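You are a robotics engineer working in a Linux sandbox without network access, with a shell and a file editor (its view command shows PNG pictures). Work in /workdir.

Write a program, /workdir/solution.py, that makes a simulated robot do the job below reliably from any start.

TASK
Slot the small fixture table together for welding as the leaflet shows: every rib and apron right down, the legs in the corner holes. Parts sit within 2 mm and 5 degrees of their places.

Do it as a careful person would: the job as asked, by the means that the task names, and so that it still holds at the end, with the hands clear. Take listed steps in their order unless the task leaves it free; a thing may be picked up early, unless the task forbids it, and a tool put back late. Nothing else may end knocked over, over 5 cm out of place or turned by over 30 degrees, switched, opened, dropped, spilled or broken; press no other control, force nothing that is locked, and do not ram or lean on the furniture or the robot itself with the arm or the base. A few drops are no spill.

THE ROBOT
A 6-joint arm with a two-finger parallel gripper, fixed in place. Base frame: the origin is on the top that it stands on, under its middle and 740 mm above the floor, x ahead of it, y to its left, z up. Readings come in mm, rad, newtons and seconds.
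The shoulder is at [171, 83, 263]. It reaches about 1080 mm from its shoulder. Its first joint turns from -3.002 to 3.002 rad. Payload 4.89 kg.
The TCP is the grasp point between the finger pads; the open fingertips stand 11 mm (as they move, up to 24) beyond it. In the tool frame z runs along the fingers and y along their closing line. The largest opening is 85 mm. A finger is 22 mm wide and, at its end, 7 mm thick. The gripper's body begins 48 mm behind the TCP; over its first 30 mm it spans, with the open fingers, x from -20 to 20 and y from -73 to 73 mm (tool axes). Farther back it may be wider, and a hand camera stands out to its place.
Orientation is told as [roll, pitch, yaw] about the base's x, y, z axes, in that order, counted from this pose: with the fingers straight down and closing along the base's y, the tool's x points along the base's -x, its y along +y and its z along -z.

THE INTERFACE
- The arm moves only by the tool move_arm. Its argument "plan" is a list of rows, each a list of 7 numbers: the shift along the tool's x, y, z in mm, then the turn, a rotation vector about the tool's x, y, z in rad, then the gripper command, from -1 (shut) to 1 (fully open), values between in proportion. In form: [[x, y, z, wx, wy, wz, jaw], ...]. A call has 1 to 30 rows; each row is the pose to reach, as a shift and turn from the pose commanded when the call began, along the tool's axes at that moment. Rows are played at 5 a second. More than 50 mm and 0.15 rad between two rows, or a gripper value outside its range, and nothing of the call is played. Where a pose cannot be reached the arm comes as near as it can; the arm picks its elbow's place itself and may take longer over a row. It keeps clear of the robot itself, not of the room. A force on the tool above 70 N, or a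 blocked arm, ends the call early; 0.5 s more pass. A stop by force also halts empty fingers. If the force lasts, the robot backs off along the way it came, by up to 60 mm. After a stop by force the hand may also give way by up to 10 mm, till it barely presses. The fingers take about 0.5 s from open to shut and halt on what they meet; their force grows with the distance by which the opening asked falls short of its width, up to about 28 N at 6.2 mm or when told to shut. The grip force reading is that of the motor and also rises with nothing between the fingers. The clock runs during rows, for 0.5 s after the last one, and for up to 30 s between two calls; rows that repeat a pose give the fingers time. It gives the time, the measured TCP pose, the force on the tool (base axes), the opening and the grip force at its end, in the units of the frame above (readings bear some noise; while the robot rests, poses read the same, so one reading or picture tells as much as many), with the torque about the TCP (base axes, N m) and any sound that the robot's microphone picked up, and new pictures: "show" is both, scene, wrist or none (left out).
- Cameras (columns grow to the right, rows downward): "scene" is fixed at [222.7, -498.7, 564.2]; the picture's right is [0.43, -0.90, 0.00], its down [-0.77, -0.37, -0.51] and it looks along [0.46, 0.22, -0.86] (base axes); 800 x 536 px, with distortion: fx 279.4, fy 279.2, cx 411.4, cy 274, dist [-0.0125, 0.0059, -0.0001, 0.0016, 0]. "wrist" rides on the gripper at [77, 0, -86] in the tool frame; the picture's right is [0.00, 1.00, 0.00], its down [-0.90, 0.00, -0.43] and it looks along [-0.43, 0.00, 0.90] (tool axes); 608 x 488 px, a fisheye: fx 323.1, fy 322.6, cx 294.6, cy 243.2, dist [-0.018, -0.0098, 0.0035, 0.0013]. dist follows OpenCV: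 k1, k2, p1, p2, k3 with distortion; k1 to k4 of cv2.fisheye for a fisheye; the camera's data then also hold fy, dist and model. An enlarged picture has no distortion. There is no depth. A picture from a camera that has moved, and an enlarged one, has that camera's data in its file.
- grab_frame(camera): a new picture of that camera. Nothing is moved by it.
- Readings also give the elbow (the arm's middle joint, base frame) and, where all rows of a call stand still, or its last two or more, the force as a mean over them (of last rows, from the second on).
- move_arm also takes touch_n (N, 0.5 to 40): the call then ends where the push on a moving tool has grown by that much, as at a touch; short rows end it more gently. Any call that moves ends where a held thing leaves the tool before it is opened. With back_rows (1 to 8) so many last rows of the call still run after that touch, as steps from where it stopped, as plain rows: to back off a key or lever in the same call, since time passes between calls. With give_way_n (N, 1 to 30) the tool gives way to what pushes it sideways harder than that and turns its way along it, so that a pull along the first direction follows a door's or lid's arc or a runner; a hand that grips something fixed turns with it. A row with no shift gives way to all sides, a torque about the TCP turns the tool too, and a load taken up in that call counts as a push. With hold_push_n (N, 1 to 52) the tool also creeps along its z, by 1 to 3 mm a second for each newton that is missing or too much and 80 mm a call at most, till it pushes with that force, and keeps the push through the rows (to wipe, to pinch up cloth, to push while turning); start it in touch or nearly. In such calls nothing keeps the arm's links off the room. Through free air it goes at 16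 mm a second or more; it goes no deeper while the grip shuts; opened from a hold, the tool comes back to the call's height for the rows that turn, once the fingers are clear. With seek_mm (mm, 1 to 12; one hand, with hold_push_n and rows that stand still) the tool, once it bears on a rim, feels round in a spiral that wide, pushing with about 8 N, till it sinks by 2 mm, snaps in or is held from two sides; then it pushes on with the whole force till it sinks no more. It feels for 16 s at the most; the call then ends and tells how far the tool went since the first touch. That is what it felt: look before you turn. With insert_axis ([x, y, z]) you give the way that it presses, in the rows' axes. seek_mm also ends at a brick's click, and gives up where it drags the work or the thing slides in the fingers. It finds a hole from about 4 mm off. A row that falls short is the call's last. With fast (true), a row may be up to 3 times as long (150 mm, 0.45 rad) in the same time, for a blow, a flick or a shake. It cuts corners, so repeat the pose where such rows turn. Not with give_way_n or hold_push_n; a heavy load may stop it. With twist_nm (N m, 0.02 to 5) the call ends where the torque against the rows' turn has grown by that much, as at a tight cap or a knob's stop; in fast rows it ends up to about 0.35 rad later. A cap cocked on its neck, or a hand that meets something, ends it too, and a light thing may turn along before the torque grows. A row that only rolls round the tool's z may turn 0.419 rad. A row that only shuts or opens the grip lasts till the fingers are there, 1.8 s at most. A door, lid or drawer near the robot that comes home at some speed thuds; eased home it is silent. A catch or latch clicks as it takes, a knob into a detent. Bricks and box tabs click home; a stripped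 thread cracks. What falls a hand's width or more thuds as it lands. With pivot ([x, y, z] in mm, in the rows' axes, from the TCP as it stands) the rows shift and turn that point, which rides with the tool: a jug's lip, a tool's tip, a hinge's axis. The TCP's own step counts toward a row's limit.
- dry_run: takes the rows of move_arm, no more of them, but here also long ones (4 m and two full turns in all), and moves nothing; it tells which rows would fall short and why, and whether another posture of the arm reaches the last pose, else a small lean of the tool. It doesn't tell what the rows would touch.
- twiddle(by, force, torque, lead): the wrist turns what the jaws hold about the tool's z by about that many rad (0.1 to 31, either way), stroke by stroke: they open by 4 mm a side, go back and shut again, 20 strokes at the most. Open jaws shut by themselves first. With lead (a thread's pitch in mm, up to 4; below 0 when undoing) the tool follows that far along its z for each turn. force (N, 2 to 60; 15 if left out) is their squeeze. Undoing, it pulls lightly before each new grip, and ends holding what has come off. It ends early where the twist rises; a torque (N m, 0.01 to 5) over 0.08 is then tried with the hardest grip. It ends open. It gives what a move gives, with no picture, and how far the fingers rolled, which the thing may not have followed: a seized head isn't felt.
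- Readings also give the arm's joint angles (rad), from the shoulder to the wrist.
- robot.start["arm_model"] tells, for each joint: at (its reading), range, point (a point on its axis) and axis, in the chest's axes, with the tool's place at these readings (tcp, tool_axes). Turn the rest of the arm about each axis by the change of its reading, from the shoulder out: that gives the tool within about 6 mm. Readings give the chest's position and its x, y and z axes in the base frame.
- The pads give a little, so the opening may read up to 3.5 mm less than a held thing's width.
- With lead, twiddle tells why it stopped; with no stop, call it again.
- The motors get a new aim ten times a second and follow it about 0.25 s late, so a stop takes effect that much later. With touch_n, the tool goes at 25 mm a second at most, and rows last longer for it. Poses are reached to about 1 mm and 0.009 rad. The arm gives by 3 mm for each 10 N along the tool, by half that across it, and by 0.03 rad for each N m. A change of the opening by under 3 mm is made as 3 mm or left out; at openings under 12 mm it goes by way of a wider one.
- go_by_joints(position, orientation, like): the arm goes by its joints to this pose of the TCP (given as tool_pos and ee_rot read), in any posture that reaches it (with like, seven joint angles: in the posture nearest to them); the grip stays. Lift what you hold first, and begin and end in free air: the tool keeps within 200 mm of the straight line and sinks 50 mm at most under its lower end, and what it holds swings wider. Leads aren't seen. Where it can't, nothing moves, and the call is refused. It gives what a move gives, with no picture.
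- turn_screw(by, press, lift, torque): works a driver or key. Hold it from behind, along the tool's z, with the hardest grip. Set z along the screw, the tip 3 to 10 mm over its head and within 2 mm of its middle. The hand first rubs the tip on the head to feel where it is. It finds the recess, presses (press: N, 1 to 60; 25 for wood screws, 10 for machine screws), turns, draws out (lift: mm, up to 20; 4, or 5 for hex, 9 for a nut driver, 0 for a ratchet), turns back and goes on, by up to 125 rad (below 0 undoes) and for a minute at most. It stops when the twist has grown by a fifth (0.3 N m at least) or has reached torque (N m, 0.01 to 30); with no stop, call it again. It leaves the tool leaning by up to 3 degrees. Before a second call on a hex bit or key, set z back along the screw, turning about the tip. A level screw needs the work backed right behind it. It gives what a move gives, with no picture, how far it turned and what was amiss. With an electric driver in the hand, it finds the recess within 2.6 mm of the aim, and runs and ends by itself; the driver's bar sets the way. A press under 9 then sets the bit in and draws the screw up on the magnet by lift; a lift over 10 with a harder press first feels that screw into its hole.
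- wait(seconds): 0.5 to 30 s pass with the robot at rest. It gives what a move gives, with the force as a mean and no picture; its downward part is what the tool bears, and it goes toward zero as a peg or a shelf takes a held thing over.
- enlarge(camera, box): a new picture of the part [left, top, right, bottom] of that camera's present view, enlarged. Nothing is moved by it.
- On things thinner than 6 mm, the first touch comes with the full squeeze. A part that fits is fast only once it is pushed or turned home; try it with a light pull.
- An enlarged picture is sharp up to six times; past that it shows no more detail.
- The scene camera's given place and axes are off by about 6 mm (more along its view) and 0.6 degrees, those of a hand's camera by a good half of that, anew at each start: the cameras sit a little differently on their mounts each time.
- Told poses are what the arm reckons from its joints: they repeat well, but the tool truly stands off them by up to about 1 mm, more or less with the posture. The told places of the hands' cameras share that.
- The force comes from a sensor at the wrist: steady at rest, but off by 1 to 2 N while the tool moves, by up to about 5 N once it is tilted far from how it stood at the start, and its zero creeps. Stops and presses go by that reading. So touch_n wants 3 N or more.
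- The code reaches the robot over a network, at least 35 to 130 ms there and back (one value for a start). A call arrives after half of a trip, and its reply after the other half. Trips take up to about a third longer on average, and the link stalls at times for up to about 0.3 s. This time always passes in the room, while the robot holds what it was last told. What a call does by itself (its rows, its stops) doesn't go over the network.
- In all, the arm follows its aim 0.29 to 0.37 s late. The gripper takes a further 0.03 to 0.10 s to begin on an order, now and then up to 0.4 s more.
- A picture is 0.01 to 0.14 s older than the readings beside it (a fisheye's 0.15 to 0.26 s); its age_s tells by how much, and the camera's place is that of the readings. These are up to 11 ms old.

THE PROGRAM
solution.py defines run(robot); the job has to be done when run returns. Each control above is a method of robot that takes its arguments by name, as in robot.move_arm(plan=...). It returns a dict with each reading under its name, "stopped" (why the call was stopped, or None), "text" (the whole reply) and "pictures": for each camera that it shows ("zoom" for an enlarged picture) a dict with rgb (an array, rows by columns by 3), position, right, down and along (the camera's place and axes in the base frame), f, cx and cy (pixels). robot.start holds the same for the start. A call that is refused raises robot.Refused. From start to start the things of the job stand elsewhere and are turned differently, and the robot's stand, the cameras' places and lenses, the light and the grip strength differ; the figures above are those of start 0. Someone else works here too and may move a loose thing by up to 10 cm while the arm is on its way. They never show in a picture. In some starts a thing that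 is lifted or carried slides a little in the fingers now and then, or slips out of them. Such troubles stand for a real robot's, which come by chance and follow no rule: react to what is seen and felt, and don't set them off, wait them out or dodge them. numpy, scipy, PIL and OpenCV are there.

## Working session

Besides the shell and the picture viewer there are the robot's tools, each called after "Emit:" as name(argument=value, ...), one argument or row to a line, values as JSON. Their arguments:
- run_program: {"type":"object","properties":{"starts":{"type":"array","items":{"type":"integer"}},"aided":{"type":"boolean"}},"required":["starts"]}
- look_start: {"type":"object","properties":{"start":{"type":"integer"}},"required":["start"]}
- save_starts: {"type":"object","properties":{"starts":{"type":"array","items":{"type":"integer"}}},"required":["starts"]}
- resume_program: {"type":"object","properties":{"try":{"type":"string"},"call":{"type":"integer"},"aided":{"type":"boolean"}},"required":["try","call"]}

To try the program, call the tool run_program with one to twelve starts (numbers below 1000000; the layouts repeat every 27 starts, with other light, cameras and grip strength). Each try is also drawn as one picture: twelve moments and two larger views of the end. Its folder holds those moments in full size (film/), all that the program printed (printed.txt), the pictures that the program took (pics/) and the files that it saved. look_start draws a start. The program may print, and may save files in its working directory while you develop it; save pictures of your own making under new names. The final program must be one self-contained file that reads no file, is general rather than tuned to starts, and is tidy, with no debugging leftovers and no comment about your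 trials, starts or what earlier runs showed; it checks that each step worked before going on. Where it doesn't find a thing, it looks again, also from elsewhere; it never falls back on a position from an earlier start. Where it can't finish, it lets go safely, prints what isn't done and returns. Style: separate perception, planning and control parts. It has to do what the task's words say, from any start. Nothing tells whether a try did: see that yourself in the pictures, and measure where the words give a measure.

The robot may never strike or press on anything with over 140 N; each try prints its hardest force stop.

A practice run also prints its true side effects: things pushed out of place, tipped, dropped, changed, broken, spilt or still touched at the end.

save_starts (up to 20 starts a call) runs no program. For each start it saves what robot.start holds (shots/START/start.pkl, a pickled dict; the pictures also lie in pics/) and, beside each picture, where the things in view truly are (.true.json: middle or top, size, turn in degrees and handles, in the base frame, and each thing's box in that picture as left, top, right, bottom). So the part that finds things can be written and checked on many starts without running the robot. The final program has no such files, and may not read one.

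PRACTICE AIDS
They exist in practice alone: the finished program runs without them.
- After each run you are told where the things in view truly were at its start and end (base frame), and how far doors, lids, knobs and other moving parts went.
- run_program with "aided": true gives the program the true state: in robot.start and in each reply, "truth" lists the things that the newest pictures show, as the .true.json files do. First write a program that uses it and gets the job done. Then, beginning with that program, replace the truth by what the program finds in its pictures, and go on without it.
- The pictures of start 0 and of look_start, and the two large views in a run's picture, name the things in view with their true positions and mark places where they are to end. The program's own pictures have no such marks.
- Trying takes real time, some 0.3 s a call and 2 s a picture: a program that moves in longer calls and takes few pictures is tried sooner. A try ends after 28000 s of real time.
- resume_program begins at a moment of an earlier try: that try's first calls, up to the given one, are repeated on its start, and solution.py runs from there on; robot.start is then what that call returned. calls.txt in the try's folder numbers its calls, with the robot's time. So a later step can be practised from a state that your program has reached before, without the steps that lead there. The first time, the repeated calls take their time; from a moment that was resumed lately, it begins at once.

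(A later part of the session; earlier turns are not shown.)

```bash
cd /workdir; cat src/50_leg.py; cat dev/t43.py dev/load.py dev/drop.py dev/main.py dev/t36.py
```

```text
# ======================================================================================
# Perception: legs
# ======================================================================================

def darkness(view):
    """Near 1 on things as black as a leg's cap, near 0 on the bench, steel and the floor."""
    if "darkness" not in view.cache:
        red = redness(view.rgb)
        bench = (red > 0.12) & ~view.hidden
        level = np.median(view.rgb[bench, 0]) if bench.mean() > 0.03 else 1.4 * np.median(view.rgb[~view.hidden])
        black = np.clip((0.75 - view.rgb.max(-1) / level) / 0.25, 0, 1) * np.clip((0.13 - red) / 0.08, 0, 1)
        view.cache["darkness"] = (black * ~view.hidden).astype(np.float32)
    return view.cache["darkness"]


class LegSight:
    """Legs with these cap places and axes, as they show from a camera."""

    def __init__(self, caps, axes, camera):
        self.caps, self.axes = caps[:, None], axes[:, None]
        sight = camera - self.caps
        self.above = (sight * self.axes).sum(-1, keepdims=True)
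        across = sight - self.above * self.axes
        self.aside = np.linalg.norm(across, axis=-1, keepdims=True) + 1e-6
        self.near = across / self.aside
        self.side = np.cross(self.axes, self.near)

    def ring(self, depth, radius, angles):
        """Points and tangents round the leg, `depth` below the cap's top; angle 0 faces the camera."""
        cos, sin = np.cos(angles)[..., None], np.sin(angles)[..., None]
        middle = self.caps - np.asarray(depth, float)[..., None] * self.axes
        return middle + radius * (cos * self.near + sin * self.side), cos * self.side - sin * self.near

    def edges(self, count, whole=True):
        """Points and tangents of the cap's rim, its seam, both flanks and the foot, and which of them show.

        Of a leg that is not seen whole, only the end that stands out of the table counts.
        """
        arc = np.linspace(-1.3, 1.3, count)
        grazing = np.arccos(np.minimum(LEG_RADIUS / self.aside[..., 0], 1))
        depths = np.linspace(CAP_HEIGHT + 3, LEG_LENGTH - SPIGOT_HEIGHT - (4 if whole else BODY_HEIGHT + 8), count)
        rim = self.ring(1.3, LEG_RADIUS - 0.2, arc + np.pi * (self.above[..., 0] > 0))
        seam = self.ring(np.where(grazing > 0, CAP_HEIGHT, 1.3), LEG_RADIUS - 0.2, arc)
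        flanks = [(self.ring(depths, LEG_RADIUS, sign * grazing + 0 * arc)[0], self.axes + 0 * rim[1])
                  for sign in (-1, 1)]
        foot = self.ring(LEG_LENGTH - SPIGOT_HEIGHT, LEG_RADIUS, arc)
        points, tangents = (np.concatenate(group, 1) for group in zip(rim, seam, *flanks, foot))
        group = np.arange(5 * count) // count
        shows = (group < 2) | (self.aside[..., 0] > 2 * LEG_RADIUS) & (whole | (group < 4))
        return points, tangents, shows

    def blackness(self, view):
        """How much blacker the cap is than what lies round it, and whether that can be seen."""
        arc = np.linspace(-1.0, 1.0, 4)
        far = arc + np.pi * (self.above[..., 0] > 0)
        band = self.ring(3.3, LEG_RADIUS, arc)[0]
        cap = np.concatenate([band, np.where(self.above > 0.3 * self.aside, self.ring(0, 9.5, far)[0], band)], 1)
        beyond = self.ring(-3.0, LEG_RADIUS + 3.5, far)[0]
        body = self.ring(CAP_HEIGHT + 7, LEG_RADIUS + 3, arc)[0]
        beside = [self.ring(3.0, LEG_RADIUS + 4.5, sign * (np.pi / 2 + 0.3 * arc))[0] for sign in (-1, 1)]
        inside = view.project(cap)
        around = sample(darkness(view), view.project(np.concatenate([beyond, body, *beside], 1)))
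        around = around.reshape(len(cap), 4, -1).mean(2)
        contrast = sample(darkness(view), inside).mean(1) - (around.max(1) + around.mean(1)) / 2
        return contrast, view.clear(inside).mean(1) > 0.7


def edge_tally(view, sight, blur, floor=-np.inf):
    """For each leg and group of its edges, the support for the points above this level, and their number."""
    points, tangents, shows = sight.edges(6)
    shows = shows & (points[..., 2] > floor)
    return (np.array(edge_support(view, points, tangents, blur)) * shows).reshape(2, len(points), 5, -1).sum(-1)


def edge_agreement(found, visible):
    """The mean support for a leg's edges, in which a group that is missing weighs heavily."""
    return np.exp((visible * np.log(0.1 + found / np.maximum(visible, 1))).sum(1) / np.maximum(visible.sum(1), 1))


def leg_support(views, caps, axes, blur):
    """How well the pictures bear out a leg at each of these places (0 to 1)."""
    total, count = np.zeros(len(caps)), np.zeros(len(caps))
    for view in views:
        sight = LegSight(caps, axes, view.position)
        black, in_view = sight.blackness(view)
        total += in_view * np.log(edge_agreement(*edge_tally(view, sight, blur)) * np.clip(black, 0.04, 0.6) / 0.6) / 2
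        count += in_view
    return np.exp(total / np.maximum(count, 1)) * np.minimum(count / min(len(views), 2), 1) ** 2


def support_among_ribs(views, caps, axes, blur):
    """The same from edges alone, for legs that stand out of the dark cells between the ribs or lie on them."""
    found, visible = sum(edge_tally(view, LegSight(caps, axes, view.position), blur, BODY_HEIGHT) for view in views)
    return edge_agreement(found, visible) * np.minimum(visible.sum(1) / (12 * len(views)), 1)


def black_spots(view):
    """A map of black spots of a cap's size, and the pixels of its peaks."""
    size = view.focal[0] * 4.0 / view.position[2]
    soft = [cv2.GaussianBlur(darkness(view), (0, 0), size * k) for k in (0.5, 1.8, 4.5)]
    spot = np.maximum(soft[0] - soft[1], 1.5 * (soft[1] - soft[2]))
    rows, columns = np.nonzero((spot == ndimage.maximum_filter(spot, int(6 * size))) & (spot > 0.12))
    return cv2.dilate(np.clip(spot, 0, 0.7), np.ones((3, 3))), np.column_stack([columns, rows])


def cap_candidates(views, heights, wanted, count, radius=0.0):
    """Wanted places at these heights where the rays to black spots in several pictures meet.

    With `radius`, the spots are taken to lie that much nearer to each camera than the place itself.
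    """
    def nearer(view, places):
        return radius * unit((view.position - places) * [1, 1, 0])

    maps, peaks = zip(*map(black_spots, views))
    spots = [(view, view.on_level(pixels, z)) for view, pixels in zip(views, peaks) for z in heights]
    places = np.concatenate([places - nearer(view, places) for view, places in spots])
    places = places[wanted(places)]
    if not len(places):
        return places
    pixels = [view.project(places + nearer(view, places)) for view in views]
    seen = np.array([view.clear(p) for view, p in zip(views, pixels)])
    values = np.array([sample(spots, p) for spots, p in zip(maps, pixels)])
    scores = (np.sqrt(values) * seen).sum(0) / np.maximum(seen.sum(0), 2)
    return places[best_apart(places, scores, 8, count)]


def sunk(caps, axes):
    """How far these legs would reach below the bench top."""
    rim = LEG_RADIUS * np.hypot(axes[..., 0], axes[..., 1])
    return np.maximum(rim - np.minimum(caps[..., 2], caps[..., 2] - axes[..., 2] * LEG_LENGTH), 0)


def climb_leg(views, cap, axis, freedom=(1, 1), judge=leg_support):
    """The best-supported leg near this one, and its support.

    `freedom` scales the search for the cap's place (first row) and for the axis (second row).
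    """
    for size, move in zip(np.geomspace(3.0, 0.4, 8), np.random.default_rng(0).normal(size=(8, 80, 2, 3))):
        move[0] = 0
        caps = cap + size * move[:, 0] * freedom[0]
        axes = unit(axis + 2 * size / LEG_LENGTH * move[:, 1] * freedom[1])
        support = judge(views, caps, axes, 1.0 if size < 1.5 else 2.0) - 0.01 * sunk(caps, axes)
        cap, axis = caps[np.argmax(support)], axes[np.argmax(support)]
    return Pose(cap, axes_about(axis)), support.max()


def directions(tilts):
    return np.array([np.sin(tilt) * heading(angle) + np.cos(tilt) * UP for tilt in tilts
                     for angle in np.linspace(0, 2 * np.pi, 1 + int(48 * np.sin(tilt)), endpoint=False)])


def find_legs(views, wanted, count=8):
    """Likely legs among the wanted places, the surest first, each with its support."""
    level, free, fixed = (1, 1, 0), (1, 1, 1), (0, 0, 0)
    standing = cap_candidates(views, (LEG_LENGTH, LEG_LENGTH + SPIGOT_HEIGHT), wanted, 20 * count)
    lying = cap_candidates(views, (12, 16, 20, 24), wanted, 15 * count) * level + LEG_RADIUS * UP
    inverted = cap_candidates(views, (3, 9, 15), wanted, 20 * count, LEG_RADIUS) - UP
    leaning = cap_candidates(views, np.arange(12, 135, 4), wanted, 5 * count)
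    found = []
    for caps, tilts, freedom, likelihood in ((standing, [0], (free, fixed), 1.0),
                                             (lying, [np.pi / 2], (level, level), 1.0),
                                             (inverted, [np.pi], (free, fixed), 1.0),
                                             (leaning, np.arange(0.2, 2.3, 0.16), (free, free), 0.88)):
        if not len(caps):
            continue
        axes = np.tile(directions(tilts), (len(caps), 1))
        caps = np.repeat(caps, len(axes) // len(caps), 0) + 2 * axes * freedom[0]
        support = leg_support(views, caps, axes, 2.0) - 0.01 * sunk(caps, axes)
        for i in best_apart(caps, support, 8, 2 * count):
            leg, best = climb_leg(views, caps[i], axes[i], np.array(freedom))
            found.append((leg, best * likelihood))
    caps = np.array([leg.position for leg, _ in found]).reshape(-1, 3)
    return [found[i] for i in best_apart(caps, [support for _, support in found], 20, count)]


def resting_legs(plate, solids):
    """Cap places and axes of all the ways in which a leg may rest between the ribs or on them."""
    half, rise = np.array([150.0, 125.0]), 1.5
    columns = level_grid(plate.centre, half, 0.5, 0, plate.yaw)[:, :, None] + np.outer(np.arange(LEG_RADIUS, 100, rise), UP)
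    rest = LEG_RADIUS + rise * np.any([solid.distance(columns) < LEG_RADIUS - rise for solid in solids], 0).sum(-1)
    places, reaches = combinations(span(110, 4), span(85, 4)), np.linspace(-1, 1, 7) * (LEG_LENGTH / 2 - LEG_RADIUS)
    frame = Pose(plate.centre * [1, 1, 0], turn(UP * plate.yaw))
    for axis in directions(np.linspace(0, np.pi / 2, 14)):
        cells = np.rint((places[:, None] + np.outer(reaches, axis[:2]) + half) / 2).astype(int)
        heights = (rest[cells[..., 1], cells[..., 0]] - reaches * axis[2]).max(1)
        middles = np.column_stack([places, heights])[heights < PLATE_TOP + BODY_HEIGHT + LEG_RADIUS + rise]
        axes = np.repeat([axis, -axis], len(middles), 0)
        yield frame.carry(np.tile(middles, (2, 1)) + LEG_LENGTH / 2 * axes), frame.swing(axes)


def find_leg_among_ribs(views, plate, solids):
    """The leg that rests on the work, or None; the pictures have to have the known things hidden."""
    caps, axes, support = map(np.concatenate, zip(*((caps, axes, support_among_ribs(views, caps, axes, 1.8))
                                                    for caps, axes in resting_legs(plate, solids) if len(caps))))
    return surest_among_ribs(views, [(caps[i], axes[i]) for i in best_apart(caps, support, 8, 25)])


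def surest_among_ribs(views, guesses):
    """The leg near one of these cap places and axes that the pictures bear out, or None."""
    leg, support = max((climb_leg(views, *guess, judge=support_among_ribs) for guess in guesses), key=lambda fit: fit[1])
    return leg if support > 0.47 else None


def fit_leg(views, leg, shift, tilt, reaches, whole=True):
    def edges(pose, view):
        points, tangents, shows = LegSight(np.zeros((1, 3)), UP[None], camera_in(pose, view)).edges(14, whole)
        return points[shows], tangents[shows]

    return fit_edges(views, edges, leg, (*np.broadcast_to(shift, 3), tilt, tilt, 1e-6), reaches)


def surest_leg(views, guess, wanted, known):
    """The leg, other than a known one, that close pictures show at `guess` or another wanted place; or None."""
    guesses = [climb_leg(views, guess.position, guess.axes[:, 2], (1, 0)), *find_legs(views, wanted, 3)]
    fits = [(*fit_leg(views, leg, 2, 0.05, (5, 3, 2)), support) for leg, support in guesses]
    scores = [(share + support / 2) * (not known(leg)) - 0.002 * np.linalg.norm(leg.position - guess.position)
              for leg, share, support in fits]
    if max(scores) < 0.92:
        return None
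    leg = fits[np.argmax(scores)][0]
    return Pose(leg.position, np.eye(3)) if tilt_of(leg.axes[:, 2]) < 0.025 else leg


def fit_held_leg(view, hand, held):
    """A leg's pose in the hand, which differs from `held` where a picture shows that it has slid."""
    legs = hand @ held.shifted(combinations(span(18, 1.0), [0], span(18, 1.0)))
    axes = np.broadcast_to(legs.axes[:, 2], legs.position.shape)
    likely = best_apart(legs.position, leg_support([view], legs.position, axes, 1.5), 3, 6)
    _, unslid = fit_leg([view], hand @ held, 1.0, 0.015, (6, 3, 2))
    leg, share = max((fit_leg([view], Pose(legs.position[i], legs.axes), 1.5, 0.015, (6, 3, 2)) for i in likely),
                     key=lambda fit: fit[1])
    return held.shifted((hand.inverse() @ leg).position - held.position) if share > max(0.7, unslid + 0.2) else held


def fit_set_leg(views, socket):
    """The pose of a leg that stands among the ribs in or beside this socket, or None."""
    caps = socket.position + combinations(span(12, 0.8), span(12, 0.8), np.arange(-1, 7.5, 0.8))
    support = np.zeros(len(caps))
    for view in views:
        points, tangents, _ = LegSight(caps, np.tile(UP, (len(caps), 1)), view.position).edges(8, False)
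        rim, seam, left, right, _ = edge_support(view, points, tangents, 1.2)[0].reshape(len(caps), 5, -1).mean(2).T
        support += (2 * seam + rim + (left + right) / 2) / 4 / len(views)
    if support.max() < 0.38:
        return None
    leg, _ = fit_leg(views, Pose(caps[np.argmax(support)], np.eye(3)), 0.7, 0.02, (3, 2), False)
    return Pose(leg.position, np.eye(3))


def stands_in(leg, socket):
    shift = leg.position - socket.position
    return np.linalg.norm(shift[:2]) < 3.5 and abs(shift[2]) < 2.7


__name__='x'; exec(open('dev/t36.py').read())
z=lambda:0.
def show(m): return m and (m.errand.name,round(m.grip.cost,2),m.grip.width,m.grip.hand.position.round(),m.target.position.round())
o,R,B=world('018_start100')
B.parts=[p for p in B.parts if p.kind is END_APRON]
for ns in ((176,178,180),(235,237,239)):
    pose,sh=find_stray_part([at(o,n) for n in ns],CROSS_RIB,[B.fixtures[0],*map(part_solid,B.all_parts())]); P=Part(CROSS_RIB,pose)
    t=time.time(); e=choose_edge(R,B,P); print(show(plan_part_move(R,P,None,e,B.solids(B.legs),z)),time.time()-t); t=time.time(); print(show(plan_shove(R,P,B.solids(B.legs),z)),time.time()-t)
o,R,B=world('018_start107'); B.parts=[p for p in B.parts if p.pose.position[0]<240 and p.kind is LONG_APRON or not p.kind.lengthwise]
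for p in LONG_RIB.places: B.seated[p]=Part(LONG_RIB,B.seat(LONG_RIB,p))
pose,sh=find_stray_part([at(o,n) for n in (117,119,121)],LONG_APRON,[B.fixtures[0],*map(part_solid,B.all_parts())]); P=Part(LONG_APRON,pose); B.parts.append(P); print(len(B.clutter()))
S=B.solids([P,*B.legs])
print(show(plan_part_move(R,P,B.seat(LONG_APRON,(0,-75)),None,S,z)),show(plan_part_move(R,P,None,choose_edge(R,B,P),S,z)))
for s in B.seated.values(): g=plan_righting(R,s,B.solids([s])); print(g and g.hand.position.round())
o,R,B=world('018_start106'); B.legs=[]; B.parts=[]
sc=Scout.__new__(Scout); sc.bench=B
E=[e['n'] for e in o['log'][282:500] if e['call'] in('enlarge','grab_frame') and e['tag'] in('search_legs/look_round/look_from','search_legs/survey/overview/look_at/look_from')]
for ns in (E[:3],E[3:8]):
    t=time.time(); print(ns,[(l.position.round(),l.axes[2,2].round(1),round(s,2)) for l,s in find_legs([at(o,n) for n in ns],sc.is_new_leg)][:6],time.time()-t)
import pickle,sys,glob,time,os
for f in sorted(glob.glob('/workdir/src/*.py')): exec(compile(open(f).read(),f,'exec'))
np.set_printoptions(precision=4,suppress=True,linewidth=200)
def pic(r): return list(r['pictures'].values())[0]
def tool(r): return Pose(np.array(r['tool_pos'],float),Rotation.from_euler('xyz',r['ee_rot']).as_matrix()@HAND_DOWN)
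def mkview(r,mount):
    v=View(pic(r),mount); b=hand_balls(r['reading']['finger_gap']); v.hide(tool(r['reading']).carry(b[:,:3]),b[:,3]+2); return v
def bgr(v): return np.ascontiguousarray(v.rgb[...,::-1].astype(np.uint8))
def sheet(ims,cols,out='dev/a.png'):
    H=max(i.shape[0] for i in ims); W=max(i.shape[1] for i in ims); M=np.zeros((-(-len(ims)//cols)*H,cols*W,3),np.uint8)
    for k,i in enumerate(ims):
        r,c=divmod(k,cols); M[r*H:r*H+i.shape[0],c*W:c*W+i.shape[1]]=i if i.ndim==3 else i[...,None]
    cv2.imwrite(out,M)
def dots(im,v,pts,col=(0,255,0)):
    for p in v.project(pts):
        if np.abs(p).max()<5000: cv2.circle(im,(int(p[0]*16),int(p[1]*16)),14,col,-1,cv2.LINE_AA,4)
def runlog(name):
    o=pickle.load(open(f'/workdir/runs/{name}/out.pkl','rb'))
    return o
def lview(o,e,mount=True):
    p=dict(pic(e)); p['rgb']=cv2.imdecode(p['rgb'],1)
    v=View(p,o['mount'] if mount else None)
    if mount:
        b=hand_balls(e['reading']['finger_gap']); v.hide(tool(e['reading']).carry(b[:,:3]),b[:,3]+1.5)
    return v
def tagged(o,*tags): return [e for e in o['log'] if e['tag'] in tags and e['call'] in ('enlarge','grab_frame')]
def label(im,t): cv2.putText(im,str(t),(5,20),0,0.6,(0,255,255),2); return im
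def calls(o,a,b,txt=False):
    for e in o['log'][a-1:b]:
        r=e['reading']; kw={k:v for k,v in e['kw'].items() if k not in('plan','insert_axis','camera')}
        print(e['n'],'%.0f'%r['time_s'],e['call'][:4],len(e['kw'].get('plan',[])),kw or '',e['tag'].split('/')[-1],np.round(r['tool_pos'],1),np.round(r['ee_rot'],3),'F',np.round(r['wrist_force'],1),'g',r['finger_gap'],(e.get('stopped') or '')[:50],np.round(r['joint angles'],2) if txt else '',e['text'][:txt] if txt else '')
def at(o,n): return lview(o,o['log'][n-1])

DROP = dict(part=0.08, leg=0.55, most=3)
def make_hook(job):
    rng = np.random.default_rng(int(abs(REC.start['pictures']['scene']['position'][0]) * 1000) + SEED); state = dict(n=0, armed=False)
    def hook(name, kw, tag):
        if name != 'move_arm': return
        last = tag.split('/')[-1]
        if last in ('take_part', 'take_leg'):
            state['armed'] = rng.random() < DROP[last[5:]]
        elif last in ('slot_in', 'bring_leg') and state['armed'] and state['n'] < DROP['most'] and len(kw['plan']) > 6:
            state['armed'] = False; state['n'] += 1
            plan = kw['plan']; k = int(rng.integers(1, min(len(plan) - 2, 28))); wide = 2 * (job.arm.gap + 7) / 85 - 1
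            rest = (plan[k:k + 3] + [plan[-1]] * 3)[:3]
            say('DROP', tag, k, len(plan))
            return dict(kw, plan=plan[:k] + [r[:6] + [wide] for r in rest + rest[-1:]] + [rest[-1]] * 4)
    return hook
SEED = 0

# ---- development harness ----
import pickle, traceback, time, sys
np.set_printoptions(precision=2, suppress=True, linewidth=200)
TR = open('trace.txt', 'w')
def stack():
    f, names = sys._getframe(2), []
    while f:
        if isinstance(f.f_locals.get('self'), (Job, Scout)) and f.f_code.co_name[0] != '<': names.append(f.f_code.co_name)
        f = f.f_back
    return '/'.join(n for n in names[::-1] if n not in ('carry_out', 'attempt', 'advance'))
class Rec:
    def __init__(s, robot): s.r = robot; s.start = robot.start; s.Refused = robot.Refused; s.log = []; s.last = robot.start; s.extra = {}; s.hook = None
    def __getattr__(s, name):
        def call(**kw):
            tag = stack()
            if s.hook: kw = s.hook(name, kw, tag) or kw
            r = getattr(s.r, name)(**kw)
            if 'tool_pos' in r: s.last = r
            e = {k: v for k, v in r.items() if k != 'pictures'}
            e['pictures'] = {k: {**p, 'rgb': cv2.imencode('.png', np.asarray(p['rgb']))[1]} for k, p in (r.get('pictures') or {}).items()}
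            e.update(call=name, kw=kw, tag=tag, n=len(s.log) + 1, reading={k: v for k, v in s.last.items() if k not in ('pictures', 'truth', 'arm_model')})
            s.log.append(e)
            if r.get('stopped') and 'touch_n' not in kw and 'seek_mm' not in kw: say('STOP', tag, r['stopped'])
            if 'seek_mm' in kw: say('SEEK', tag, r['stopped'])
            return r
        return call
    def save(s): pickle.dump({'log': s.log, 'arm_model': s.start.get('arm_model'), **s.extra}, open('out.pkl', 'wb'))
def say(*a): print('%4d %5.0f' % (len(REC.log), REC.last['time_s']), *a, file=TR, flush=True)
def short(x):
    if isinstance(x, Pose): return 'P%s' % np.round(x.position, 1)
    if isinstance(x, float): return '%.2f' % x
    if isinstance(x, Move): return 'Move(cost %.2f w%.0f final %s %s)' % (x.grip.cost, x.grip.width, x.errand.name, short(x.target))
    if isinstance(x, Grip): return 'Grip(%s z%s)' % (short(x.hand), x.hand.axes[:, 2])
    if isinstance(x, (tuple, list)): return '(' + ', '.join(map(short, x)) + ')'
    return str(x)[:70]
def traced(owner, name, fmt=lambda a, r: short(r)):
    f = owner[name] if isinstance(owner, dict) else getattr(owner, name)
    def g(*a, **k):
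        t0 = time.process_time(); r = f(*a, **k); say(name, fmt(a, r), '[%.1fs]' % (time.process_time() - t0)); return r
    owner.__setitem__(name, g) if isinstance(owner, dict) else setattr(owner, name, g)
def delta(a, b):
    d = a.inverse() @ b; return 'd%s r%s' % (d.position, (rotvec(d.axes) * 1000).round())
G = globals()
for n in ('calibrate', 'find_stray_part', 'plan_part_move', 'plan_leg_move', 'plan_parking', 'choose_edge', 'fit_bench_edge', 'plan_press', 'plan_shove'): traced(G, n)
for n in ('fit_held_part', 'fit_seated_part', 'fit_racked_part'): traced(G, n, lambda a, r: '%s %s %.2f' % (a[1].name, delta(a[2], r[0]), r[1]))
traced(G, 'fit_held_leg', lambda a, r: short(r.position - a[2].position))
traced(G, 'surest_leg', lambda a, r: '%s -> %s %s' % (short(a[1]), short(r), r and r.axes[:, 2]))
traced(G, "surest_among_ribs", lambda a, r: "%d %s %s" % (len(a[1]), short(r), r and r.axes[:, 2]))
traced(G, 'fit_set_leg', lambda a, r: short(r and r.position - a[1].position))
_fl = find_legs
def find_legs(*a):
    r = _fl(*a)
    if len(a) < 3: say('find_legs', short(r))
    return r
traced(Job, 'lower'); traced(G, 'find_leaflet', lambda a, r: short([x.pose for x in r]))
_let_go = Job.let_go
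def let_go(self): say('SETBACK', sys.exc_info()[1], self.arm.pose.position); _let_go(self)
Job.let_go = let_go
def run(robot):
    global REC
    REC = Rec(robot); job = Job(REC)
    if 'make_hook' in G: REC.hook = make_hook(job)
    try:
        job.carry_out(); job.finish()
    except Exception: traceback.print_exc(limit=-4, file=sys.stdout)
    REC.extra.update(mount=job.arm.mount, plate=job.bench and (job.bench.plate.centre, job.bench.plate.yaw)); REC.save(); say('END')
exec(open('dev/load.py').read())
K={k.name:k for k in LEAFLET_ORDER}
def world(name):
    o=runlog(name); st=pickle.load(open(f'shots/{int(name.split("start")[1])%27}/start.pkl','rb')); R=Reach(st)
    B=Bench(Plate(*o['plate'])); E=[e for e in o['log'] if e['tag'].startswith('get_bearings/') and e['call']=='grab_frame' and 'find_plate' not in e['tag']]; V=[lview(o,e) for e in E]
    T={t['name']+str(t['centre']):t for e in E for t in e['truth']}.values()
    for kinds in RACKS:
        P=[Part(K[t['name']],Pose(np.array(t['centre'])+22.5*UP,turn(UP*np.radians(t['yaw']))),True) for t in T if t['name'] in [k.name for k in kinds]]
        B.parts+=P; B.fixtures+=rack_solids(P)
    for t in T:
        if t['name']=='table leg': B.legs.append(Pose(np.array(t['centre'])+40.75*UP,np.eye(3)))
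        if 'leaflet' in t['name']:
            foot=Pose(np.array([*t['centre'][:2],0.]),turn(UP*np.radians(t['yaw']))).nudged([0,-96.5,0,0,0,0])
            B.true_leaflet=Solid((foot@Pose(np.zeros(3),turn([-LEAFLET_LEAN,0,0]))).backed(-148.5),(218,8,156.5)); B.fixtures.append(B.true_leaflet)
    B.ground.add(V,B.things()); B.views=V
    return o,R,B
if __name__=='__main__':
  for nm in sorted(glob.glob('runs/01[34]_*')):
    if nm[-2:] in ('29','31','35','39','40'): continue
    o,reach,bench=world(nm[5:]); t0=time.time(); e=choose_edge(reach,bench); t1=time.time(); L=find_leaflet(bench.views,bench.plate)
    print(nm[5:],bench.plate.centre[:2].round(),e and e[0].round(),'%.1f %.1f'%(t1-t0,time.time()-t1),L and (L[0].pose.position-bench.true_leaflet.pose.position).round())
```

```bash
cd /workdir; cat src/55_bench.py src/60_reach.py
```

```text
# ======================================================================================
# Perception: what is where on the bench
# ======================================================================================

SEATED_WITHIN = 2.0


@dataclass(eq=False)
class Solid:
    """A box, or a cylinder about its z, with these half sizes."""
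    pose: Pose
    half: tuple
    round: bool = False

    def distance(self, points):
        local = np.abs((points - self.pose.position) @ self.pose.axes)
        if self.round:
            local = np.stack([np.hypot(local[..., 0], local[..., 1]), 0 * local[..., 0], local[..., 2]], -1)
        outside = local - self.half
        return np.linalg.norm(np.maximum(outside, 0), axis=-1) + np.minimum(outside.max(-1), 0)


def block(middle, angle, length, width, height):
    """A box that stands on the bench."""
    return Solid(Pose(np.array([*middle[:2], height / 2]), turn(UP * angle)), (length / 2, width / 2, height / 2))


def leg_solid(leg):
    return Solid(leg.backed(LEG_LENGTH / 2), (LEG_RADIUS, LEG_RADIUS, LEG_LENGTH / 2), True)


def part_solid(part):
    return Solid(part.pose.backed(BODY_HEIGHT / 2), (part.kind.length / 2, THICKNESS / 2, BODY_HEIGHT / 2))


def part_points(kind):
    """Points all along a part's top edge, middle and bottom edge."""
    return combinations(np.linspace(-0.5, 0.5, 23) * kind.length, [0], [-2, -BODY_HEIGHT / 2, -BODY_HEIGHT - 3])


def rack_solids(parts):
    """The base and the two combs of the rack that these parts stand in."""
    middle = np.mean([part.pose.position for part in parts], 0)
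    along, angle = parts[0].pose.axes[:, 0], np.arctan2(*parts[0].pose.axes[1::-1, 0])
    comb, width = parts[0].kind.length / 2 - COMB_INSET, len(parts) * RACK_PITCH - 8
    return [block(middle, angle, 2 * comb + COMB_SIZE[0], width, RACK_BASE),
            *(block(middle + side * comb * along, angle, COMB_SIZE[0], width, COMB_SIZE[1]) for side in (-1, 1))]


def find_leaflet(views, plate):
    """The leaflet behind the plate as a list of one solid, or of none."""
    width, height = LEAFLET_SIZE
    face = Pose(np.zeros(3), turn([-LEAFLET_LEAN, 0, 0]))
    corners = face.carry(np.array([[-0.5, 0, 0], [0.5, 0, 0], [0.5, 0, 1], [-0.5, 0, 1]]) * [width, 0, height])
    sides = np.roll(corners, -1, 0) - corners
    points = np.concatenate([corners + share * sides for share in np.linspace(0.05, 0.95, 10)])
    tangents = np.tile(unit(sides), (10, 1))
    foot = Pose(plate.at(0, 230, -PLATE_TOP), turn(UP * plate.yaw))
    for blur, *ranges in ((5, span(200, 12.5), span(140, 7), span(0.4, 0.05)), (2, span(12, 3), span(9, 3), span(0.04, 0.01))):
        feet = foot.nudged(combinations(ranges[0], ranges[1], [0], [0], [0], ranges[2]))
        found = [edge_support(view, feet.carry(points), feet.swing(tangents), blur) for view in views]
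        support, seen = np.sum(found, (0, 3), float)
        scores = support / np.maximum(seen, len(points))
        foot = feet[np.argmax(scores)]
    return [Solid((foot @ face).backed(-height / 2), (width / 2 + 2, 3, height / 2 + 2))] * int(scores.max() > 0.4)


class Ground:
    """The bench top as a map, with heights for whatever unknown things cover it.

    Small things count as low; large ones, like the leaning leaflet, rise from their rim inward.
    """
    CELL = 2.0
    HALF = np.array([520.0, 760.0])
    LOW, SLOPE, TALL = 12.0, 1.4, 270.0

    def __init__(self, plate):
        self.frame = Pose(plate.centre * [1, 1, 0], turn(UP * (plate.yaw - np.pi / 2)))
        self.points = level_grid(plate.centre, self.HALF, 1 / self.CELL, 0, plate.yaw - np.pi / 2)
        self.red = np.zeros(self.points.shape[:2], bool)
        self.off_bench = self.off_unknown = self.into_large = np.full(self.red.shape, -1e3)
        self.rim = None  # a point on the front edge and the way outward, once measured closely

    def add(self, views, things):
        """Takes in what these pictures show of the bare bench; `things` are the solids known to be on it."""
        for view in views:
            pixels = view.project(self.points)
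            steep = np.linalg.norm(self.points - view.position, axis=-1) < 2.6 * view.position[2]
            self.red |= steep & view.clear(pixels) & (sample(redness(view.rgb), pixels) > 0.1)
        patches = ndimage.label(ndimage.binary_opening(self.red))[0]
        bare = patches == np.argmax(np.bincount(patches[patches > 0], minlength=2))
        cells = np.argwhere(bare)[:, ::-1].astype(np.int32)
        hull = cv2.convexHull(np.concatenate([cells, cells * np.int32([0, 1])]))
        bench = cv2.fillConvexPoly(np.zeros(bare.shape, np.uint8), hull, 1) > 0
        bench[:, bare.shape[1] - int(np.median(np.argmax(bare[bare.any(1), ::-1], 1))):] = False
        unknown = bench & ~bare
        for solid in things:
            unknown[unknown] = solid.distance(self.points[unknown] + 8 * UP) > 7
        unknown = ndimage.binary_opening(unknown, np.ones((7, 7)))
        large = ndimage.binary_propagation(self._signed(unknown) < -40, mask=unknown)
        self.off_bench, self.off_unknown, self.into_large = self._signed(bench), self._signed(unknown), -self._signed(large)

    def _signed(self, mask):
        """The distance to a region of the map, below zero within it."""
        if not mask.any():
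            return np.full(mask.shape, 1e3)
        return (ndimage.distance_transform_edt(~mask) - ndimage.distance_transform_edt(mask)) * self.CELL

    def _cells(self, points):
        local = ((points - self.frame.position) @ self.frame.axes)[..., :2]
        cells = np.rint((np.clip(local, -self.HALF, self.HALF) + self.HALF) / self.CELL).astype(int)
        return cells[..., 1], cells[..., 0]

    def holds(self, points):
        """Whether loose things can lie at these points."""
        cells = self._cells(points)
        return (self.off_bench[cells] < 25) & (self.into_large[cells] < 40)

    def distance(self, points):
        cells, z = self._cells(points), points[..., 2]

        def over(off, height):
            return np.where(off > 0, np.hypot(off, np.maximum(z - height, 0)), z - height)

        tall = (z - np.minimum(self.SLOPE * self.into_large[cells], self.TALL)) / np.hypot(1, self.SLOPE)
        off_bench = self.off_bench[cells]
        if self.rim:
            off_bench = np.maximum(off_bench, (points - self.rim[0]) @ self.rim[1])
        return np.min([over(off_bench, 0), over(self.off_unknown[cells], self.LOW), tall], 0)

    def open_places(self, room):
        """Places with this much bare bench all round, and far from large things."""
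        free = (self.off_bench < -room) & (self.off_unknown > room) & (self.into_large < -3 * room)
        return self.points[::8, ::8][free[::8, ::8]]

    def front_edge(self):
        """Places along the edge that faces away from the robot, and the way outward."""
        rows = np.nonzero((self.off_bench < 0).any(1))[0][::12]
        return self.points[rows, (self.off_bench[rows] < 0).sum(1) - 1], self.frame.axes[:, 0]


def fit_bench_edge(view, place, outward):
    """The point of the bench's edge nearest to `place` and the true way outward; or None."""
    along, steps = np.cross(UP, outward), span(110, 4)
    points = place + np.outer(steps, along)
    pixels, _, height = find_edges(view, redness(view.rgb) * 400, points, along, 28)
    found = height > 0.5 * np.percentile(height, 70)
    if np.sum(found & (height > 20)) < 12:
        return None
    offsets = (view.on_level(pixels[found], 0) - place) @ outward
    slope, offset = least_squares(lambda x: np.polyval(x, steps[found]) - offsets, [0, np.median(offsets)],
                                  loss="cauchy", f_scale=0.4).x
    return place + offset * outward, unit(outward - slope * along)


class Bench:
    """All that is known to be on the bench."""

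    def __init__(self, plate):
        self.plate = plate
        self.ground = Ground(plate)
        self.fixtures = [block(plate.centre, plate.yaw, *PLATE_SIZE, PLATE_TOP),
                         *(block(plate.at(*place), plate.yaw, *CLAMP_SIZE) for place in CLAMP_PLACES)]
        self.parts, self.legs = [], []  # the loose ones
        self.seated, self.set_legs = {}, {}  # by their place on the plate

    def seat(self, kind, place):
        """The pose of a part that is right down in its place."""
        return Pose(self.plate.at(*place, BODY_HEIGHT), turn(UP * (self.plate.yaw + np.pi / 2 * (not kind.lengthwise))))

    def socket(self, hole):
        """The pose of a leg that stands in this hole."""
        return Pose(self.plate.at(*hole, LEG_LENGTH - SPIGOT_HEIGHT), np.eye(3))

    def take_in(self, part):
        """Records a part that has been found, as seated if it is so."""
        for place in part.kind.places:
            seat = self.seat(part.kind, place)
            off = np.abs(seat.inverse().carry(part.pose.carry(part_corners(part.kind)))) - np.abs(part_corners(part.kind))
            if np.abs(off).max() < SEATED_WITHIN:
                self.seated[place] = Part(part.kind, seat)
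                return
        self.parts.append(part)

    def over_plate(self, point):
        return self.fixtures[0].distance(point * [1, 1, 0]) < 5

    def strays(self):
        return [part for part in self.parts if not part.racked]

    def clutter(self):
        """The stray parts that lie on the work."""
        return [part for part in self.strays() if any(map(self.over_plate, part.pose.carry(part_points(part.kind))))]

    def all_parts(self):
        return [*self.parts, *self.seated.values()]

    def all_legs(self):
        return [*self.legs, *self.set_legs.values()]

    def knows(self, leg):
        """Whether this leg is one of those on record."""
        return any(leg_solid(known).distance(leg.backed(20).position) < 0 for known in self.all_legs())

    def missing_kinds(self):
        return [kind for kind in LEAFLET_ORDER if sum(part.kind is kind for part in self.all_parts()) < len(kind.places)]

    def missing_legs(self):
        return LEG_COUNT - len(self.all_legs())

    def things(self, but=()):
        """The solids of everything except the ground and these parts or legs."""
        return [*self.fixtures, *(part_solid(part) for part in self.all_parts() if part not in but),
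                *(leg_solid(leg) for leg in self.all_legs() if leg not in but)]

    def solids(self, but=()):
        return [*self.things(but), self.ground]


# ======================================================================================
# Planning: what the arm reaches and what the hand keeps clear of
# ======================================================================================

TRAVEL_MARGIN = 16.0
BODY_RADIUS = 278.0  # the wrist keeps this far from the first joint's axis
HAND_RADIUS = 220.0  # and the hand this far
MAST_BEARING = -1.8  # turned farther than this, the arm meets the robot's mast


class Reach:
    """Closed-form kinematics of the arm, in the posture with the elbow up."""

    def __init__(self, start):
        model, chest = start["arm_model"], np.array(start["chest position"], float)
        points, axes = np.array(model["point"]) + chest, np.array(model["axis"])
        in_plane = points - np.outer(points @ axes[1], axes[1])
        self.shoulder = np.array([*points[0, :2], points[1, 2]])
        self.upper_arm, self.forearm = np.linalg.norm(in_plane[[3, 4]] - in_plane[[1, 3]], axis=1)
        self.side_offset = (points[5] - self.shoulder) @ axes[1]
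        self.wrist_length = abs((points[6] - points[5]) @ axes[5])
        self.hand_length = (np.array(model["tcp"]) + chest - points[5]) @ axes[6]

    def wrist(self, position, pointing):
        """The wrist's last joint centre, the axis that leads to it, and the arm's sideways axis."""
        centre = position - self.hand_length * pointing
        x, y, _ = np.moveaxis(centre - self.shoulder, -1, 0)
        bearing = np.arctan2(y, x) - np.arcsin(self.side_offset / np.maximum(np.hypot(x, y), self.side_offset))
        side = np.stack([-np.sin(bearing), np.cos(bearing), 0 * bearing], -1)
        return centre, unit(np.cross(pointing, side)), side

    def bearing(self, place):
        return np.arctan2(*(place - self.shoulder)[1::-1])

    def radius(self, place):
        return np.linalg.norm((place - self.shoulder)[..., :2], axis=-1)

    def roll(self, pose):
        """The angle of the last joint."""
        link = self.wrist(pose.position, pose.axes[..., 2])[1]
        return np.arctan2((pose.axes[..., 1] * link).sum(-1), -(pose.axes[..., 0] * link).sum(-1))

    def rolled(self, position, pointing, roll):
        link = self.wrist(position, pointing)[1]
        x = -np.cos(roll)[..., None] * link - np.sin(roll)[..., None] * np.cross(pointing, link)
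        return Pose(position, axes_of(x, pointing))

    def allows(self, pose, spare=6.0):
        centre, link, side = self.wrist(pose.position, pose.axes[..., 2])
        stretch = np.linalg.norm(centre - self.wrist_length * link - self.side_offset * side - self.shoulder, axis=-1)
        sideways = np.abs((pose.axes[..., 2] * side).sum(-1))
        return ((stretch < self.upper_arm + self.forearm - spare) & (stretch > 170 + spare)
                & (self.radius(centre) > BODY_RADIUS + spare) & (self.radius(pose.position) > HAND_RADIUS + spare)
                & (np.arctan2(-side[..., 0], side[..., 1]) > MAST_BEARING)
                & (sideways < 0.93 - spare / 200) & (np.abs(self.roll(pose)) < 3.0 - spare / 60))

    def arm_balls(self, pose):
        """Centres of balls of ARM_RADIUS that cover the wrist and the forearm."""
        centre, link, side = self.wrist(pose.position, pose.axes[..., 2])
        second = centre - self.wrist_length * link
        first = second - self.side_offset * side
        stretch = np.linalg.norm(first - self.shoulder, axis=-1, keepdims=True)
        outward = (first - self.shoulder) / stretch
        out = (stretch ** 2 + self.upper_arm ** 2 - self.forearm ** 2) / (2 * stretch)
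        up = np.sqrt(np.maximum(self.upper_arm ** 2 - out ** 2, 0))
        elbow = self.shoulder + out * outward + up * np.cross(outward, side)
        forearm = [first + share * (elbow - first) for share in np.linspace(0, 1, 10)]
        return np.stack([centre, second, *(first + share * self.side_offset * side for share in (0.35, 0.7, -0.15)),
                         *forearm], -2)

    def way_from_mast(self, pose):
        """Poses that tip the hand up by the wrist alone and then swing the arm clear of the mast, if need be."""
        centre, link, side = self.wrist(pose.position, pose.axes[:, 2])
        swing = MAST_BEARING + 0.2 - np.arctan2(-side[0], side[1])
        steps = [(centre - self.wrist_length * link, -0.25 * side)] * 3 + [(self.shoulder, swing / 3 * UP)] * 3
        for pivot, twist in steps if swing > 0.05 else ():
            pose = Pose(pivot + turn(twist) @ (pose.position - pivot), turn(twist) @ pose.axes)
            yield pose

    def line(self, start, goal, shares):
        """Poses on the straight way between two poses that keeps the last joint within its range."""
        def blend(a, b):
            return a + np.multiply.outer(shares, b - a)

        return self.rolled(blend(start.position, goal.position), unit(blend(start.axes[:, 2], goal.axes[:, 2])),
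                           blend(self.roll(start), self.roll(goal)))

    def arc(self, start, goal, count):
        """Poses between two poses by which the wrist swings round the first joint's axis."""
        ends = []
        for pose in (start, goal):
            centre = pose.position - self.hand_length * pose.axes[:, 2]
            unswung = np.array([centre - self.shoulder, pose.axes[:, 2]]) @ turn(self.bearing(centre) * UP)
            ends.append([self.bearing(centre), self.roll(pose), *unswung.ravel()])
        for bearing, roll, *unswung in np.linspace(*ends, count + 2)[1:-1]:
            centre, pointing = np.reshape(unswung, (2, 3)) @ turn(-bearing * UP)
            yield self.rolled(self.shoulder + centre + self.hand_length * unit(pointing), unit(pointing), roll)


def leg_balls(leg):
    depths = np.linspace(LEG_RADIUS, LEG_LENGTH - LEG_RADIUS, 6)
    return np.column_stack([leg.carry(np.outer(depths, -UP)), np.full(6, LEG_RADIUS + 2)])


def part_balls(kind, pose):
    points = pose.carry(part_points(kind))
    return np.column_stack([points, np.full(len(points), THICKNESS / 2)])


def clearance(hands, balls, solids, reach=None):
    """The least distance from these balls of the tool frame (and the arm) to the solids, for each pose."""
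    centres, radii = hands.carry(balls[:, :3]), balls[:, 3]
    if reach is not None:
        arm = reach.arm_balls(hands)
        centres = np.concatenate([centres, arm], -2)
        radii = np.concatenate([radii, np.full(arm.shape[-2], ARM_RADIUS)])
    tracks = centres.reshape(-1, len(radii), 3)
    low, high = tracks.min(0), tracks.max(0)
    spread = np.linalg.norm(high - low, axis=-1) / 2 + radii
    least = np.full(centres.shape[:-2], 50.0)
    for solid in solids:
        close = solid.distance((low + high) / 2) - spread < 50
        if close.any():
            least = np.minimum(least, (solid.distance(centres[..., close, :]) - radii[close]).min(-1))
    return least


def raised(reach, pose, height):
    """This pose lifted to at least `height`, and leant outward as far as the arm then needs."""
    position = pose.position + max(height - pose.position[2], 0) * UP
    easy = 0.6 * heading(reach.bearing(position)) - 0.8 * UP
    leant = (reach.rolled(position, unit((1 - share) * pose.axes[:, 2] + share * easy), reach.roll(pose))
             for share in np.linspace(0, 1, 11))
    return next((lifted for lifted in leant if reach.allows(lifted, 2)), Pose(position, pose.axes))


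def plan_travel(reach, start, goal, balls, solids):
    """The corners of the lowest level way from over start to over goal that passes clear of everything; or None."""
    best, most = None, -np.inf
    for height in np.arange(min(start.position[2], goal.position[2]), 400, 10.0):
        first, last = raised(reach, start, height), raised(reach, goal, height)
        for between in ((), reach.arc(first, last, 7)):
            corners = [first, *between, last]
            way = stations(reach, corners, 32)
            allowed = reach.allows(way, 1)
            if allowed[np.argmax(allowed):].all():
                room = clearance(way, balls, solids, reach).min()
                if room > TRAVEL_MARGIN:
                    return corners
                if room > most + 1:
                    best, most = corners, room
                break
    return best


def stations(reach, corners, count):
    """About so many poses along the way through these corners."""
    shares = np.linspace(0, 1, count // (len(corners) - 1) + 1)[1:]
    lines = [reach.line(start, goal, shares) for start, goal in zip(corners, corners[1:])]
    return Pose(np.concatenate([[corners[0].position], *(line.position for line in lines)]),
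                np.concatenate([[corners[0].axes], *(line.axes for line in lines)]))


def lowered(reach, corners, level, balls, solids):
    """The way through these corners, let down towards this level wherever there is room."""
    way = stations(reach, corners, 16)
    dips = np.arange(0, corners[0].position[2] - level + 1, 5.0)
    clear = [reach.allows(lower, 1) & (clearance(lower, balls, solids, reach) > TRAVEL_MARGIN)
             for lower in (way.shifted(-dip * UP) for dip in dips)]
    depths = dips[np.maximum(np.cumprod(clear, 0).sum(0) - 1, 0)]
    return way.shifted(-np.outer(ndimage.minimum_filter1d(depths, 3), UP))


def viewpoints(reach, solids, target, distance, yaws, leans):
    """The reachable and clear hand poses, by these leans and then yaws, that have `target` mid-picture."""
    axes = np.array([hand_axes(yaw, lean) for lean in leans for yaw in yaws])
    hands = Pose(target - axes @ (CAMERA_PLACE + distance * CAMERA_SIGHT), axes)
    return hands[reach.allows(hands) & (clearance(hands, body_balls(FULL_GAP), solids, reach) > TRAVEL_MARGIN + 2)]


def in_sight(hand, points):
    """Which of these points the camera sees past the fingers."""
    rays = unit(hand.inverse().carry(points) - CAMERA_PLACE)
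    return (rays[:, 0] > -0.55 * rays[:, 2]) & (rays @ CAMERA_SIGHT > 0.76)


def spread_viewpoints(reach, solids, target, distance, count, start):
    """Hand poses that look down on `target` from well-spread sides, in a handy order."""
    hands = viewpoints(reach, solids, target, distance, np.radians(np.arange(0, 360, 15)),
                       (0.1, -0.05, -0.2, -0.35, -0.5, 0.75, 0.9))
    if not len(hands.position):
        return []
    sights, rolls = hands.swing([CAMERA_SIGHT])[:, 0], reach.roll(hands)
    cost = np.abs(tilt_of(-sights) - 0.42) + 0.3 * tilt_of(-hands.axes[..., 2]) + 0.06 * np.abs(rolls - reach.roll(start))
    chosen = []
    for _ in range(count):
        apart = np.linalg.norm(sights[:, None] - sights[chosen], axis=-1).min(1, initial=0.62)
        chosen.append(int(np.argmin(cost - 2 * apart)))
    chosen.sort(key=lambda i: rolls[i], reverse=reach.roll(start) > rolls[chosen].mean())
    return [hands[i] for i in chosen]
```

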